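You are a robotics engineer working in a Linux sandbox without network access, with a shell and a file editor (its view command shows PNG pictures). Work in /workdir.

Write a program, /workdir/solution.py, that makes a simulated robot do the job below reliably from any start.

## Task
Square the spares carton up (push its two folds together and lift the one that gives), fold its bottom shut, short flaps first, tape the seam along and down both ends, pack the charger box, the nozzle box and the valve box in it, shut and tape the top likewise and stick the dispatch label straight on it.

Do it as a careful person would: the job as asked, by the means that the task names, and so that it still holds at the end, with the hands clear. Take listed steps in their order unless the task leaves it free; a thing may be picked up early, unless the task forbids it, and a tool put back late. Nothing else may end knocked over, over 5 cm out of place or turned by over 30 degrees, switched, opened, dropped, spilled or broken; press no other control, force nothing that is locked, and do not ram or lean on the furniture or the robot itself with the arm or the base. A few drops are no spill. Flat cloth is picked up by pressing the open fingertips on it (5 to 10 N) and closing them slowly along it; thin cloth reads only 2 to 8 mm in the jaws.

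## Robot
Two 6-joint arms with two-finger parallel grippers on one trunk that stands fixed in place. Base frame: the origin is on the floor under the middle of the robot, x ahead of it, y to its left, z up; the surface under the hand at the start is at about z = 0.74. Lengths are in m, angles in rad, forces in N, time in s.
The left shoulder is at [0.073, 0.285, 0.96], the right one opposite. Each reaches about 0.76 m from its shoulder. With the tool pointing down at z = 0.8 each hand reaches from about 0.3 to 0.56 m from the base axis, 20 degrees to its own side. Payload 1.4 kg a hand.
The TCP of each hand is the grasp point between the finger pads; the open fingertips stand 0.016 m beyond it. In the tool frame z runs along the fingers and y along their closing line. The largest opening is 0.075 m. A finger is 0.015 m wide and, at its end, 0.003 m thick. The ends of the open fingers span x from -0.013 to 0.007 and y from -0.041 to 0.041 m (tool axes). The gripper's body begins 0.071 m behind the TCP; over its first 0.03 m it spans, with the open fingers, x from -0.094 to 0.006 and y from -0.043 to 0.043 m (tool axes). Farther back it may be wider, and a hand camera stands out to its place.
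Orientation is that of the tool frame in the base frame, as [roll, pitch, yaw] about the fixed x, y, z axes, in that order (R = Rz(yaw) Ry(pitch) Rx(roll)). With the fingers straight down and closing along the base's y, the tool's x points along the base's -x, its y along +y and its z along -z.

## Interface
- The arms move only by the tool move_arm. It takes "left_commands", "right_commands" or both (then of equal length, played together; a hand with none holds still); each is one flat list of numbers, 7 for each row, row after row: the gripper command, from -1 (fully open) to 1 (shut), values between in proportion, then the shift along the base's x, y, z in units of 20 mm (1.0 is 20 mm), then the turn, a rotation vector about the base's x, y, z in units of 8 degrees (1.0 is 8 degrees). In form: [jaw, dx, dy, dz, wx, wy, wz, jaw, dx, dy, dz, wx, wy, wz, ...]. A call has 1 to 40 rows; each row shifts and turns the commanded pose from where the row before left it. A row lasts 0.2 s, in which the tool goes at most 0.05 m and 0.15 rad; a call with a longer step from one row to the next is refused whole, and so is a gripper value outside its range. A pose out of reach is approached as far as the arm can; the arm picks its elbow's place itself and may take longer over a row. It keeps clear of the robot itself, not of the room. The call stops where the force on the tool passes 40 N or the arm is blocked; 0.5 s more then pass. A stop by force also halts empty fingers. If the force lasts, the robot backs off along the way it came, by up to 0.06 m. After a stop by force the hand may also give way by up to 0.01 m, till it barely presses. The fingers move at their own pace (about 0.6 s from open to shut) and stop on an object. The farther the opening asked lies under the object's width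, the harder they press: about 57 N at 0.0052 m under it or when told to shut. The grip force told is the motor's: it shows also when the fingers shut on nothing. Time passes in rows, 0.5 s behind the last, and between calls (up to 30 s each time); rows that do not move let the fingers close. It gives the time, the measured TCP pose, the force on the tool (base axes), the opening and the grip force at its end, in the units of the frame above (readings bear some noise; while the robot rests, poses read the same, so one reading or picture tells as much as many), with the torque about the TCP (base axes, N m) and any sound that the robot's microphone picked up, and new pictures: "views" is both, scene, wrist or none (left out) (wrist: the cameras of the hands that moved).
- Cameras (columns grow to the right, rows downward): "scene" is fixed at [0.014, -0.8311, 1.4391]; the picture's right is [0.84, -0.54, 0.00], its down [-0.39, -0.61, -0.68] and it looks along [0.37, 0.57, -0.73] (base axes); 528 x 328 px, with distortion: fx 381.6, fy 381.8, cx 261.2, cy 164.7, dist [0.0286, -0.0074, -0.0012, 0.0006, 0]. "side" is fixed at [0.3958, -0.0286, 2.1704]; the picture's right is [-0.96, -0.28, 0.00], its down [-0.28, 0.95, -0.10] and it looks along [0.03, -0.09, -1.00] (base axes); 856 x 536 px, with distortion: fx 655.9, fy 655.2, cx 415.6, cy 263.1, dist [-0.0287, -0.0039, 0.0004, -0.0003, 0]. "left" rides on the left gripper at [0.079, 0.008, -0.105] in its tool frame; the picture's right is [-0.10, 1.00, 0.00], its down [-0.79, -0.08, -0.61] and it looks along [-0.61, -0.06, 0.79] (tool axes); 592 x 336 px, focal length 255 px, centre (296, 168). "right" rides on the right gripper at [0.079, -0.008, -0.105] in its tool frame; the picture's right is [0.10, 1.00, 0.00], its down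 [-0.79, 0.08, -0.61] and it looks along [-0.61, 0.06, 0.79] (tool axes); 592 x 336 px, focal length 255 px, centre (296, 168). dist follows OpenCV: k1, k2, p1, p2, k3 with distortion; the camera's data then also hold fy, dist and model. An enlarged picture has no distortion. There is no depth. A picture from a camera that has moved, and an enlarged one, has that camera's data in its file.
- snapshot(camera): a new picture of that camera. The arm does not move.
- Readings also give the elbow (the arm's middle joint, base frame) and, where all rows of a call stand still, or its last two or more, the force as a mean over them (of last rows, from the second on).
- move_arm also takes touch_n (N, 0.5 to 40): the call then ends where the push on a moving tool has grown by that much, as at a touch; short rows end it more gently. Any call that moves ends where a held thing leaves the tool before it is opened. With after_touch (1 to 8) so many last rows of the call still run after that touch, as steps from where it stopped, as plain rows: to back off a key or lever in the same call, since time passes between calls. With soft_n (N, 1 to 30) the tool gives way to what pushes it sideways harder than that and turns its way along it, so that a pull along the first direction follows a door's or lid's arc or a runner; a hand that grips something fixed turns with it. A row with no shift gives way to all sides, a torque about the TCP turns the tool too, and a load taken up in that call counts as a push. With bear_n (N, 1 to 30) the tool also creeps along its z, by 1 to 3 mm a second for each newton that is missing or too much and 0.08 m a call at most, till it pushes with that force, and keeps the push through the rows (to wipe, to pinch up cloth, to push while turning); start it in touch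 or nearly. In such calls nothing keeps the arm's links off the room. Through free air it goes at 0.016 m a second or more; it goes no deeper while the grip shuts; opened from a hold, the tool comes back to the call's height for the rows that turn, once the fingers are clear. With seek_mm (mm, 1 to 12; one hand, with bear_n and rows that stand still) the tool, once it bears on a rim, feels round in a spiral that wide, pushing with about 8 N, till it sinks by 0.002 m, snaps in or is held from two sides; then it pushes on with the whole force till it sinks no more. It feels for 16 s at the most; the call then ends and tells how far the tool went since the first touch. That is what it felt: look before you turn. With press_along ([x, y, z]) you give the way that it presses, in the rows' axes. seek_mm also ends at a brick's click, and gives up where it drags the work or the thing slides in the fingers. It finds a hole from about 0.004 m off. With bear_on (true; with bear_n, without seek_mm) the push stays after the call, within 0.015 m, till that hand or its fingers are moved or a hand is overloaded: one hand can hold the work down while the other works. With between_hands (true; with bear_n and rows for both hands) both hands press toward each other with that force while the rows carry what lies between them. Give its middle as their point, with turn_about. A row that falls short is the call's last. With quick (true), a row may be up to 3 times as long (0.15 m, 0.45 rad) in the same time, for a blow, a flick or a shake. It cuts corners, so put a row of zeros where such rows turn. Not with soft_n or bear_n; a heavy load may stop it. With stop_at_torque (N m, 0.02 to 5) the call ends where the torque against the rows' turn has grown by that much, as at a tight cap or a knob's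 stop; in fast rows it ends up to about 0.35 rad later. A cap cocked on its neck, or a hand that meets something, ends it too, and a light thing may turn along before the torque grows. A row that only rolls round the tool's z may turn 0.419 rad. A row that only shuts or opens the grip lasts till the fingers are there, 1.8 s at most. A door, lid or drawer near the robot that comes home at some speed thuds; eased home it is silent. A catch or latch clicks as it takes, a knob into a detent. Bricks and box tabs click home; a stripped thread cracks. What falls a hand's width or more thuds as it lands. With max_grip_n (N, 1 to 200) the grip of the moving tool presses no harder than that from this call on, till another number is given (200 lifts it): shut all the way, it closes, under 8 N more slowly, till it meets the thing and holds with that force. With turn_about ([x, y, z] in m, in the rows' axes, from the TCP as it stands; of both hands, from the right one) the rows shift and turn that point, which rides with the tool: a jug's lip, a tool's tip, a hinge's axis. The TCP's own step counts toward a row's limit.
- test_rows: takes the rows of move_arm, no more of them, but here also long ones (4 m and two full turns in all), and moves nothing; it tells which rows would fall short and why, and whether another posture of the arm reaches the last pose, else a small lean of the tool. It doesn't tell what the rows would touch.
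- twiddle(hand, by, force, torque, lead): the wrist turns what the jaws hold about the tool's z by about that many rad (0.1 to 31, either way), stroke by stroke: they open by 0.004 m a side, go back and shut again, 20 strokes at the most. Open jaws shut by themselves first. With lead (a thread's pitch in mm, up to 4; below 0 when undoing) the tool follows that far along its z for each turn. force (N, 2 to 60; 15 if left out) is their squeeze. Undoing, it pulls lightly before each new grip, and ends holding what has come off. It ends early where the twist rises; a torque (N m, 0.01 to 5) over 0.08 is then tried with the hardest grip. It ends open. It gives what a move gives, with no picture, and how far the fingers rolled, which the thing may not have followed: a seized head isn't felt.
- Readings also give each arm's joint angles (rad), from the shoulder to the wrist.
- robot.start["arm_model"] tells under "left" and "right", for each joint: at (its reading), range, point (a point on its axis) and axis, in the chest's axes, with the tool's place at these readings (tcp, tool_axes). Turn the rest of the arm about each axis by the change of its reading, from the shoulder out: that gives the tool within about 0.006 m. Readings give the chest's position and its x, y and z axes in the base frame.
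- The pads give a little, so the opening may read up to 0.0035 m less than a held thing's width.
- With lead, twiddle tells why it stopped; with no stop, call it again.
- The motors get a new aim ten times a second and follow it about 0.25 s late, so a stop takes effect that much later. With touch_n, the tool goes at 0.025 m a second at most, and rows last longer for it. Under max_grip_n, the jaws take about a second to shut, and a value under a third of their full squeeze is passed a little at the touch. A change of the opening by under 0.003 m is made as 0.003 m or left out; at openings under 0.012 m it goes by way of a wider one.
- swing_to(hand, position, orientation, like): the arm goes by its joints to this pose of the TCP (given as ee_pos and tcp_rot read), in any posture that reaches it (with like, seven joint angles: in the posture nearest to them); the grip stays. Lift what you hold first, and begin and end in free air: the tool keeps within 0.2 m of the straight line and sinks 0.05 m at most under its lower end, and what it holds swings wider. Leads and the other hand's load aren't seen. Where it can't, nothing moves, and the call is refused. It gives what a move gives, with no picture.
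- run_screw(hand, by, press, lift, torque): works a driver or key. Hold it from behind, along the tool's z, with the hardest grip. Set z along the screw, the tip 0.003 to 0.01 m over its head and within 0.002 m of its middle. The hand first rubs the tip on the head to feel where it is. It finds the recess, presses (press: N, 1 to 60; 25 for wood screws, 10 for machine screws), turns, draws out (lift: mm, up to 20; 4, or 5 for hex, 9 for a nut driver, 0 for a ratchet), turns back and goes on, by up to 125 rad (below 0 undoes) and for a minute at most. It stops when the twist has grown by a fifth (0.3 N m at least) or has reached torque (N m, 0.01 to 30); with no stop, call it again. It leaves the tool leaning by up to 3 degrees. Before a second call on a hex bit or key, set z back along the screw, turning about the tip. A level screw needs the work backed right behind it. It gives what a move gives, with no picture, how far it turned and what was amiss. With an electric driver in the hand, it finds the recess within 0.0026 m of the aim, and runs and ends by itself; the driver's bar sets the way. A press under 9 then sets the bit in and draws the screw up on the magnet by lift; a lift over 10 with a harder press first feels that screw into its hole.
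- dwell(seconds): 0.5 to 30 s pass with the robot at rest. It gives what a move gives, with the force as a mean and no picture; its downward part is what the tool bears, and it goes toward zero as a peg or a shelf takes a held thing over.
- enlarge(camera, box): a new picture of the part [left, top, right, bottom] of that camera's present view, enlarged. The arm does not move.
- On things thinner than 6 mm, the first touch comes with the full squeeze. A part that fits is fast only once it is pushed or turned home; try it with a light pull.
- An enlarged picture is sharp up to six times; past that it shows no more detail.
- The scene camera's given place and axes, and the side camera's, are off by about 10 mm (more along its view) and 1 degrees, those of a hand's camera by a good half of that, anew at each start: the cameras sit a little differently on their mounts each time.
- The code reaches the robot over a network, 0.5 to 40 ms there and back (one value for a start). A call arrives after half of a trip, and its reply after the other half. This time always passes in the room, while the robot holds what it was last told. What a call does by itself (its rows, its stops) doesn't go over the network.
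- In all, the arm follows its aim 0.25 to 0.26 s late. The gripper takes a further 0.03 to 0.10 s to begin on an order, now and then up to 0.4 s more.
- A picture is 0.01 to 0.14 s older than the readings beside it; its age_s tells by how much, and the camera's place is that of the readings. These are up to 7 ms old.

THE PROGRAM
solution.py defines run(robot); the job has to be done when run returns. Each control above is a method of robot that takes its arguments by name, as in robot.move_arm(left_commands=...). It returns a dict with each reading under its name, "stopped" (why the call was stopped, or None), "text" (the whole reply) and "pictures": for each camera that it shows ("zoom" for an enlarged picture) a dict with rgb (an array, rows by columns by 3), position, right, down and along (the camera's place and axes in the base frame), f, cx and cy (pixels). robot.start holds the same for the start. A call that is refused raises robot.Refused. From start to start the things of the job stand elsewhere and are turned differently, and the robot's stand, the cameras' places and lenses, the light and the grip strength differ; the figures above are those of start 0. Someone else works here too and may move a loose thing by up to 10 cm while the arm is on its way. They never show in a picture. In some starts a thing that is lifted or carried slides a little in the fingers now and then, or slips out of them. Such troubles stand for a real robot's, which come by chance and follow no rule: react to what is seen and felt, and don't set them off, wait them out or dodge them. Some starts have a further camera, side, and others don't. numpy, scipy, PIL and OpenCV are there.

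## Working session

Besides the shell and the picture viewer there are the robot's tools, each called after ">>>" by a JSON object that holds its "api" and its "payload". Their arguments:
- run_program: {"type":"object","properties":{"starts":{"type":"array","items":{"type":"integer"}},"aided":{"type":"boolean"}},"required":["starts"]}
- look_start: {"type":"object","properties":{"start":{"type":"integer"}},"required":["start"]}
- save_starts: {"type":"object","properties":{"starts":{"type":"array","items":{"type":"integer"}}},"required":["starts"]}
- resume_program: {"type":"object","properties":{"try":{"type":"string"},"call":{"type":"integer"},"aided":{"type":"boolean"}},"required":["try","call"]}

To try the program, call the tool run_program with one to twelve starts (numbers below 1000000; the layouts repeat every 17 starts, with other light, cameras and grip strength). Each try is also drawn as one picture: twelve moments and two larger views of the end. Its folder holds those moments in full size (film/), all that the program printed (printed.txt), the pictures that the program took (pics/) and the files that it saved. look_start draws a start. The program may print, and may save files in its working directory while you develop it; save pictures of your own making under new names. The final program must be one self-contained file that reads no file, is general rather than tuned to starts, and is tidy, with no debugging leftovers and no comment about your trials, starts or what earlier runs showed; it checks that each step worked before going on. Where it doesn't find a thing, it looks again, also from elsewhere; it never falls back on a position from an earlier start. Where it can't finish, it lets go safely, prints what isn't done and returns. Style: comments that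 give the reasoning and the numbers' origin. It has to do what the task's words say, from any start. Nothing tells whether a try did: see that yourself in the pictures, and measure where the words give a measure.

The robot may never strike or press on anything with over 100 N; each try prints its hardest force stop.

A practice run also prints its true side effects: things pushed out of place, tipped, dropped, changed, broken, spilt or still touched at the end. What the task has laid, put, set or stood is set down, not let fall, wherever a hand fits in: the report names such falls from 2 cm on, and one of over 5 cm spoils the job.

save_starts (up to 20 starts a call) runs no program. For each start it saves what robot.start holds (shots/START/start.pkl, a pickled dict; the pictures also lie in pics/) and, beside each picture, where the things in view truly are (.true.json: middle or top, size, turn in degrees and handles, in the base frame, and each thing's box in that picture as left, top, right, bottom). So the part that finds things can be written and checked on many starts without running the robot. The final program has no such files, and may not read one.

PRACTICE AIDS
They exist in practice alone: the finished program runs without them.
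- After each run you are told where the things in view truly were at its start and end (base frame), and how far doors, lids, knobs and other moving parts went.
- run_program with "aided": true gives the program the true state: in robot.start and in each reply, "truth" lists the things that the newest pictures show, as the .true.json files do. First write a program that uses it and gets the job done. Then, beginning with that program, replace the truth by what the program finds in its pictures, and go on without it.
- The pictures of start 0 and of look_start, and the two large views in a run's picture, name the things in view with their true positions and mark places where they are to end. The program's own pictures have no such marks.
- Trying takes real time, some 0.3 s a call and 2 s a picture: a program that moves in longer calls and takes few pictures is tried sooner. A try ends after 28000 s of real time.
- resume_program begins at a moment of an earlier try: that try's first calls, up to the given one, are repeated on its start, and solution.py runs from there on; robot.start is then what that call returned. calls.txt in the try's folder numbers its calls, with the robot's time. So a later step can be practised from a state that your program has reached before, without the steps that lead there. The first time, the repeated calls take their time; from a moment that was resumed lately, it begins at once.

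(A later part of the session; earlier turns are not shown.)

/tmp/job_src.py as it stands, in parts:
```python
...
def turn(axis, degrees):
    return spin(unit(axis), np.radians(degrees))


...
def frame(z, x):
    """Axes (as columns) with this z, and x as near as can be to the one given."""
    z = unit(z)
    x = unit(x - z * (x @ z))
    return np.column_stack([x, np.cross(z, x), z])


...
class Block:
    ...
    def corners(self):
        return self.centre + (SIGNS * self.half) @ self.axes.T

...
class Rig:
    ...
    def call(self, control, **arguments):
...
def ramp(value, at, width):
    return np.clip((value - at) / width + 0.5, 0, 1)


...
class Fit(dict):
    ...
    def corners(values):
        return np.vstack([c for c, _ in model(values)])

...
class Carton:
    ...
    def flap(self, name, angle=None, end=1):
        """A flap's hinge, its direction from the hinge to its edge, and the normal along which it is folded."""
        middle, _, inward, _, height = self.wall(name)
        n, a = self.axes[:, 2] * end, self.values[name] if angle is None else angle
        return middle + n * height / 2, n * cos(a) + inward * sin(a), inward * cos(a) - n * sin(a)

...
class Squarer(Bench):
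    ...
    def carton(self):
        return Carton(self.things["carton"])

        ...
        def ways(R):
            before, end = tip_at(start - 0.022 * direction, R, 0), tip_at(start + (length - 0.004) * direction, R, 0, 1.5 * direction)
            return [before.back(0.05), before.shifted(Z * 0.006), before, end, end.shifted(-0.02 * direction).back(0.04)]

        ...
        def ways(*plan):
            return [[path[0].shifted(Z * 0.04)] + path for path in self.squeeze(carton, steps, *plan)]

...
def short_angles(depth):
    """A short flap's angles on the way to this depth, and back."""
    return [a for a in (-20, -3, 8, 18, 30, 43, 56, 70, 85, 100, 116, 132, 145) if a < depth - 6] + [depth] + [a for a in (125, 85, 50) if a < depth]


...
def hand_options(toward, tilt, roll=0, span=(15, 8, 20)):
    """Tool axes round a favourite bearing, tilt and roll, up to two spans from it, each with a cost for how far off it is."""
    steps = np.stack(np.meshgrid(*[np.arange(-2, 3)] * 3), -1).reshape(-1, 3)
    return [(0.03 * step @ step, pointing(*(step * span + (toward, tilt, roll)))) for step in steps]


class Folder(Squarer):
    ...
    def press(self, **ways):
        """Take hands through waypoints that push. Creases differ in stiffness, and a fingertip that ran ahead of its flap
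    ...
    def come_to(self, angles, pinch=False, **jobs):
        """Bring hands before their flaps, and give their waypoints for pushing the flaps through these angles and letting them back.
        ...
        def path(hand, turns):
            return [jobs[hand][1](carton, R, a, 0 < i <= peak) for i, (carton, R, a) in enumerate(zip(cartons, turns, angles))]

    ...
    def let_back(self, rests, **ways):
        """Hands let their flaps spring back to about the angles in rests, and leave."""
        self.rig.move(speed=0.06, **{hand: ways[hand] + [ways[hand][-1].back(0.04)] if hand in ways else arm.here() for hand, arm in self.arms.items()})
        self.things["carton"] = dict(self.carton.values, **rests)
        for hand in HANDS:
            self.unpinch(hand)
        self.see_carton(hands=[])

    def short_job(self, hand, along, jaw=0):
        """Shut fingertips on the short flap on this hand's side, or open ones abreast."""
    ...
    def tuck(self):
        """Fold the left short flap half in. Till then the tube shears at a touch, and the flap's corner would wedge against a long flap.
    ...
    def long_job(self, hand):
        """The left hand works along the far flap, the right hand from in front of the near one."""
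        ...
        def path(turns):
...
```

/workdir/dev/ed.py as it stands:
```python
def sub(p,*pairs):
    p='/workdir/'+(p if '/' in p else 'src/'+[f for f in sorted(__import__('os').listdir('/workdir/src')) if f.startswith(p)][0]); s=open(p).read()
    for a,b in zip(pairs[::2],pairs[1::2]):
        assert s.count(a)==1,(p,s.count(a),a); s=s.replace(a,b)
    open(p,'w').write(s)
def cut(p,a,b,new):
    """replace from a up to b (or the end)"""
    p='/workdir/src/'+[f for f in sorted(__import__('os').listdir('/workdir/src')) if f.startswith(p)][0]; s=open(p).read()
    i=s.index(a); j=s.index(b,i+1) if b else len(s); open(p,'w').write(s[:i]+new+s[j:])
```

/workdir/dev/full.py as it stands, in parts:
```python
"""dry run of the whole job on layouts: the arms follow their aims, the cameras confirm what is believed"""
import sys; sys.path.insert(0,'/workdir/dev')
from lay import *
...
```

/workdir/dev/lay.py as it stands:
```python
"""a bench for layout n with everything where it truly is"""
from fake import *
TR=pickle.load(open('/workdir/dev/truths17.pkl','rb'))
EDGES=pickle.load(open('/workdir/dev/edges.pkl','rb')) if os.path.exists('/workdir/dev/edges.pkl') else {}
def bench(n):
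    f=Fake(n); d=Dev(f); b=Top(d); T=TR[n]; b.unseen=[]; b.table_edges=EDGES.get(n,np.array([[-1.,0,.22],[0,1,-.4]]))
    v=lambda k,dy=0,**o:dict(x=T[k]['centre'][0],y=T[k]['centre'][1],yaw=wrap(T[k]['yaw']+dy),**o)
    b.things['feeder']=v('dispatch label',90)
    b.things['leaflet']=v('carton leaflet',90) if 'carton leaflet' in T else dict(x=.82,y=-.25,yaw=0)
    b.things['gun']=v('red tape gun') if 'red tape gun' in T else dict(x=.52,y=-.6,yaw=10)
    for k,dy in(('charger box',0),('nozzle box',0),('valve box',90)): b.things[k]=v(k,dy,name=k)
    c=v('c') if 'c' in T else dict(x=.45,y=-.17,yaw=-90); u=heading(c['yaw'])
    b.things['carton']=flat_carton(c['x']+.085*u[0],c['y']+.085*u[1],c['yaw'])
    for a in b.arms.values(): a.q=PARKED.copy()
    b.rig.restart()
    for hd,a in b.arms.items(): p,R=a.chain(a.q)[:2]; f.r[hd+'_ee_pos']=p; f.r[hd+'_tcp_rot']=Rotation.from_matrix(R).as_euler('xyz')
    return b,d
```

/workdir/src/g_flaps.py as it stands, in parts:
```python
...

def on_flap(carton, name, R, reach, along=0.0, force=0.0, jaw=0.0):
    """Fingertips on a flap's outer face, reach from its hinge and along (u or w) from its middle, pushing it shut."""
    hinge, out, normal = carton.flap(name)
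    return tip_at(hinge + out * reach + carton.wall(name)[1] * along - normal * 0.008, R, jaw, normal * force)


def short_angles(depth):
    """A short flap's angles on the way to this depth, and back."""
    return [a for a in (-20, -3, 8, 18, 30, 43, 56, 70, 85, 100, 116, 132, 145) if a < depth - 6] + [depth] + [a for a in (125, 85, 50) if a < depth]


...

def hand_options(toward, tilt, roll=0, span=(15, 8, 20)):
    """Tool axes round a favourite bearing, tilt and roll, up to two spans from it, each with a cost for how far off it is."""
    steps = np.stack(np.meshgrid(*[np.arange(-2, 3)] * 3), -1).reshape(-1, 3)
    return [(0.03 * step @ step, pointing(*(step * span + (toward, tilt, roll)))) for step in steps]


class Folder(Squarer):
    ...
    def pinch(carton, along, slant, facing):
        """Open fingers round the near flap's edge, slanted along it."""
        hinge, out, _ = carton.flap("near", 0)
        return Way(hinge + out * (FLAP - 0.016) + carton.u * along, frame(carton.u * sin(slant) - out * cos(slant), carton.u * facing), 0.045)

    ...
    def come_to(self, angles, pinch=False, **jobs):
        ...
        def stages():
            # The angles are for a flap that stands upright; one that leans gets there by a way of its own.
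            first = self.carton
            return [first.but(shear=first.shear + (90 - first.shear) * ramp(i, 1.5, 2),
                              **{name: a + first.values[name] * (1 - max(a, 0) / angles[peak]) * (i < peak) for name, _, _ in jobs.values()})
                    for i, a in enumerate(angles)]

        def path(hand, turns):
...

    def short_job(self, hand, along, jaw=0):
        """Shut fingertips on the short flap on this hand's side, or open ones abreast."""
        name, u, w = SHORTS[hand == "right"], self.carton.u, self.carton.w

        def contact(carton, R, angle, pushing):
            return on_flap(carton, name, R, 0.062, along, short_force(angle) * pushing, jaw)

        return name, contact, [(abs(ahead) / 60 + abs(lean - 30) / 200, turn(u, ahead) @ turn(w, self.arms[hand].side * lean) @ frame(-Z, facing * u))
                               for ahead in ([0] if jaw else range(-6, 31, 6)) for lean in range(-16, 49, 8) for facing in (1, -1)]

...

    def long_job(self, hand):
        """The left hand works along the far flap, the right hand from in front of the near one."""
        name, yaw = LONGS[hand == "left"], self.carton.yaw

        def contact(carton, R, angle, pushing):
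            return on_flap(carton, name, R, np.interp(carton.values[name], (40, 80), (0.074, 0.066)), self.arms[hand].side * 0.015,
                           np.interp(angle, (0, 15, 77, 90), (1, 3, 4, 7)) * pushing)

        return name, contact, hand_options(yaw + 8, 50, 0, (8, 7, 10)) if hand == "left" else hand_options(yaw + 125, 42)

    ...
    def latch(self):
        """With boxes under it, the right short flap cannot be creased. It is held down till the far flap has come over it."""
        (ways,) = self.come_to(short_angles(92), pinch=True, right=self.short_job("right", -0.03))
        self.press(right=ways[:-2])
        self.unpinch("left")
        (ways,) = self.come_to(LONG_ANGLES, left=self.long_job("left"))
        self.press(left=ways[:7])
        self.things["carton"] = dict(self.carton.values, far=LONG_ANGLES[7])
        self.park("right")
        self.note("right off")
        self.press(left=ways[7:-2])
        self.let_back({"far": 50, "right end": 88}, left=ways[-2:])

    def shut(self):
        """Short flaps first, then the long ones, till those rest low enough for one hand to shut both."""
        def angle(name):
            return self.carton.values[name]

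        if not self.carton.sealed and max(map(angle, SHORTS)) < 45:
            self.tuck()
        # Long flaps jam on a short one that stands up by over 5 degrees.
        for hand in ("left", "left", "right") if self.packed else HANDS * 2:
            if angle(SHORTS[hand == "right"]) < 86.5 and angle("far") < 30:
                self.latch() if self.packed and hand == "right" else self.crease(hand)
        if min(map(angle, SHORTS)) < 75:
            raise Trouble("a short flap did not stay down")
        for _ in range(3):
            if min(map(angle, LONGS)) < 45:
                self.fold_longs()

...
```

```bash
cd /workdir && dev/G 081_start14 0 999 200
```

```text
272 plan left 0/32 1.0 
272 plan right 144/19 0.795 
279 glance carton 4 2 near -1 far -10 x 0.377 y -0.200 yaw -62 shear 86 (0.65 270) | sh 86 b 0,1,1,-8.3 t 0,0,-,1.1 0.296,-0.233,0.876 yaw -62
283   | sh 86 b 2.8,1,1,-8.3 t -,0,1.0,1.1 0.299,-0.235,0.876 yaw -60 | l [-1 -4 2] [1 0 0] r [-2 -2 -1] [0 1 0]
285   | sh 80 b 7.1,1,1,-8.3 t 0,0,-,1.1 0.289,-0.242,0.876 yaw -53 | l [-3 0 -2] [1 -1 0] r [-3 -1 -2] [-1 2 0]
287   | sh 73 b 7.7,1,-0,-11 t 0,0,-,1.1 0.278,-0.252,0.877 yaw -46 | l [-4 0 -3] [2 -2 -1] r [-2 -2 2] [-1 3 -1]
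290   | sh 70 b 9,1,-1.0,-12 t 0,0,-,2.5 0.281,-0.256,0.886 yaw -43 tilt 91 | l [-10 6 -8] [3 -3 -1] r [4 -2 -1] [-2 3 1]
292   | sh 61 b 11,1,-3.4,-13 t -,0,1.0,3.5 0.300,-0.255,0.882 yaw -34 tilt 92 | l [-13 5 -12] [3 -3 -2] r [1 -3 -3] [-2 4 1]
294   | sh 54 b 11,1,-4.9,-15 t -,-0,1.0,4.3 0.310,-0.253,0.879 yaw -29 tilt 91 | l [-15 5 -9] [3 -3 -4] r [-4 -2 -1] [-1 4 0]
296   | sh 46 b 7.3,1,-3.6,-16 t 0,-1,0,- 0.337,-0.252,0.876 yaw -18 | l [-16 1 -17] [2 0 -4] r [-7 1 0] [0 3 0]
300   | sh 45 b 8.1,1,-4.2,-16 t 0,-1,1.4,- 0.338,-0.254,0.876 yaw -18 | l [-22 8 -13] [3 -1 -5] r [-2 0 4] [0 1 -1]
304   | sh 45 b 8.5,1,-4.6,-16 t 0,-1,2.3,- 0.338,-0.255,0.876 yaw -18 | l [-22 11 0] [3 -1 -11] r [-1 -3 -2] [-1 1 0]
308   | sh 45 b 8.2,1,-4.4,-21 t 0,-1,2.3,- 0.338,-0.256,0.876 yaw -18 | l [-21 18 7] [3 -2 -15] r [-3 -2 1] [0 2 -1]
313 see_carton carton NOT FOUND | sh 58 b 1.4,1,-1.4,-12 t 0,-1,1.4,- 0.350,-0.274,0.876 yaw -21
327 see_carton carton NOT FOUND | sh 58 b 1.4,1,-1.4,-12 t 0,-,1.4,1 0.350,-0.274,0.876 yaw -21
327 trouble: the carton is not as it should be ['shut:1823', 'tuck:1777', 'let_back:1756', 'see_carton:1384']
327 cpu 7
```

```bash
cd /workdir
cat > /tmp/e1.py <<'E'
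import sys; sys.path.insert(0,'/workdir/dev')
from ed import *
cut('g','    def short_job(self','    def long_job(self','''    def push_short(self, hand, depth):
        """Press the short flap on this hand's side to that angle; gives the waypoints for letting it back.

        Till the first flap is in, the tube shears at a touch, and the flap's corner wedges against the held long flap.
        So that one is pushed close to the held wall at first, where the push has no lever to shear the tube with."""
        name, side, u, w = SHORTS[hand == "right"], self.arms[hand].side, self.carton.u, self.carton.w
        angles = [a for a in (-20, -3, 8, 18, 30, 43, 56, 70, 85, 100, 116, 132, 145) if a < depth - 6] + [depth]
        back = [a for a in (125, 100, 70) if a < depth]
        middle = -0.03 if depth < 100 else -0.012       # a finger that stays leaves room for the far flap
        first = middle if self.carton.sealed or self.carton.values[SHORTS[hand == "left"]] > 70 else -0.068

        def contact(carton, R, angle, pushing):
            reach, along = (np.interp(carton.values[name], (33, 85), ends) for ends in ((0.068, 0.062), (first, middle)))
            return on_flap(carton, name, R, reach, along, np.interp(angle, (0, 15, 150), (1, 3, 6)) * pushing)

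        options = [(abs(ahead) / 60 + abs(lean - 30) / 200, turn(u, ahead) @ turn(w, side * lean) @ frame(-Z, facing * u))
                   for ahead in range(-6, 31, 6) for lean in range(-16, 49, 8) for facing in (1, -1)]
        (ways,) = self.come_to(angles + back, pinch=True, **{hand: (name, contact, options)})
        self.press(**{hand: ways[:-len(back)]})
        return ways[-len(back):]

    def crease(self, hand):
        """Press a short flap far into the carton, so that it stays down: a crease keeps 0.65 of a bend beyond 15 degrees."""
        name = SHORTS[hand == "right"]
        back = self.push_short(hand, 156 + 2 * (self.carton.values[name] > 60))
        self.rig.call("dwell", seconds=3)
        self.let_back({name: 88}, **{hand: back})

''')
cut('g','def short_angles(','def hand_options(','')
sub('g','''        (ways,) = self.come_to(short_angles(92), pinch=True, right=self.short_job("right", -0.03))
        self.press(right=ways[:-2])
''','''        self.push_short("right", 92)
''',
'''            # The angles are for a flap that stands upright; one that leans gets there by a way of its own.
            first = self.carton
            return [first.but(shear=first.shear + (90 - first.shear) * ramp(i, 1.5, 2),
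                              **{name: a + first.values[name] * (1 - max(a, 0) / angles[peak]) * (i < peak) for name, _, _ in jobs.values()})
                    for i, a in enumerate(angles)]
''','''            # The angles are for an upright flap; one that leans begins from where it is. The tube turns square about its near wall meanwhile.
            first, wall = self.carton, self.carton.wall("near")[0]
            cartons = [first.but(shear=first.shear + (90 - first.shear) * ramp(i, 4, 6),
                                 **{name: a + first.values[name] * (1 - max(a, 0) / angles[peak]) * (i < peak) for name, _, _ in jobs.values()})
                       for i, a in enumerate(angles)]
            return [c.but(**dict(zip("xy", c.centre + wall - c.wall("near")[0]))) for c in cartons]
''',
'''        if not self.carton.sealed and max(map(angle, SHORTS)) < 45:
            self.tuck()
''','',
'if self.packed else HANDS * 2:','if self.packed else ("right", "left") * 2:',
'''        """Open fingers round the near flap's edge, slanted along it."""
        hinge, out, _ = carton.flap("near", 0)''','''        """Open fingers round the near flap's edge, slanted along it. They hold it a little outward, away from the short flaps' corners."""
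        hinge, out, _ = carton.flap("near", -5)''',
'def on_flap(carton, name, R, reach, along=0.0, force=0.0, jaw=0.0):','def on_flap(carton, name, R, reach, along, force):',
'R, jaw, normal * force)','R, 0, normal * force)')
E
python /tmp/e1.py; python dev/full.py 10 9 -v 2>&1 | grep -E '^==|plan (left|right)|pinch|trouble|bent|DONE shut' | cut -c1-100 | head -34
```

```text
== 10 [] sim 923 cpu 34
    plan right 0/15 0.313
    pinch [-0.09, 60, -1] -0.221
    plan left 0/32 0/24 0/15 0.766
    pinch [0.09, 0, -1] 0.714
    bent right 5 J4 ['let_back', 'unpinch']
    plan left 8/50 0.793
    plan right 125/42 125/49 125/57 0.828
    DONE shut 0
    plan left 0/32 0/24 0/15 0.766
    pinch [0.09, -10, -1] 0.96
    plan right 62/0 0.658
    pinch [-0.09, 50, -1] 1.0
    plan left 8/50 0/57 0/64 -8/64 0.352 r miss[0 0 0] felt[ 0  0 -5]
    plan left 8/50 0.751
    plan right 140/42 140/50 0.762
    DONE shut 1
== 9 [] sim 960 cpu 36
    plan right 0/15 0.313
    pinch [-0.09, 60, -1] -0.24
    plan left 0/32 0/24 0.27
    pinch [0.09, 0, -1] 0.643
    bent right 3 J4 ['let_back', 'unpinch']
    bent right 6 J4 ['let_back', 'unpinch']
    plan left 8/57 8/50 0.757
    plan right 125/42 125/49 125/57 0.776
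    DONE shut 0
    plan left 0/32 0/24 0/15 0.766
    pinch [0.09, 0, -1] 1.0
    plan right 62/0 0.658
    pinch [-0.09, 50, -1] 1.0
    plan left 8/50 0/57 0/64 -8/64 0.303 r miss[0 0 0] felt[ 0  0 -5]
    plan left 8/50 0.719
    plan right 140/42 140/50 0.762
```

```bash
cd /workdir; ls; wc -l src/*; ls dev; cat solution.py
```

```text
dev
pics
runs
shots
solution.py
src
start0
   117 src/a_base.py
   447 src/b_arm.py
   264 src/c_vision.py
   163 src/d_things.py
   363 src/e_look.py
   283 src/f_square.py
   211 src/g_flaps.py
   255 src/h_tape.py
   220 src/i_pack.py
   196 src/j_label.py
    98 src/z_job.py
  2617 total
G
L
M
R
S
T
U
V
W
__pycache__
base.py
cache
cal.pkl
calfit.py
calfit2.py
camfit.py
crop.py
dry.py
ed.py
edges.pkl
fake.py
fiterr.py
fitkin.py
flaptest.py
full.py
geom.py
h.py
kin.py
l
lay.py
layouts.py
off.py
ortho.py
rig2.py
search1.py
search2.py
search3.py
search4.py
search5.py
search6.py
search7.py
sheet.py
showfit.py
showgun.py
sph.py
stubs.py
survey.py
t1.py
t2.py
truths.pkl
truths17.pkl
import sys; sys.path.insert(0,'/workdir/dev')
from h import *
def run(robot):
    s=os.getcwd().split('start')[-1]
    b,d=restore(robot,{'5':'080_start5/state_121.pkl','14':'080_start14/state_272.pkl'}[s])
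    if s=='14':
        for k,g in zip(('left','right','scene','side'),((1.02,1,.92),(1.07,1,.89),(1.05,1,.89),(1.16,1,.84))): b.gains[k]=np.array(g)
    try: steps(b,d,'shut')
    except Trouble: pass
    except Exception: d.log(traceback.format_exc()[-900:])
```

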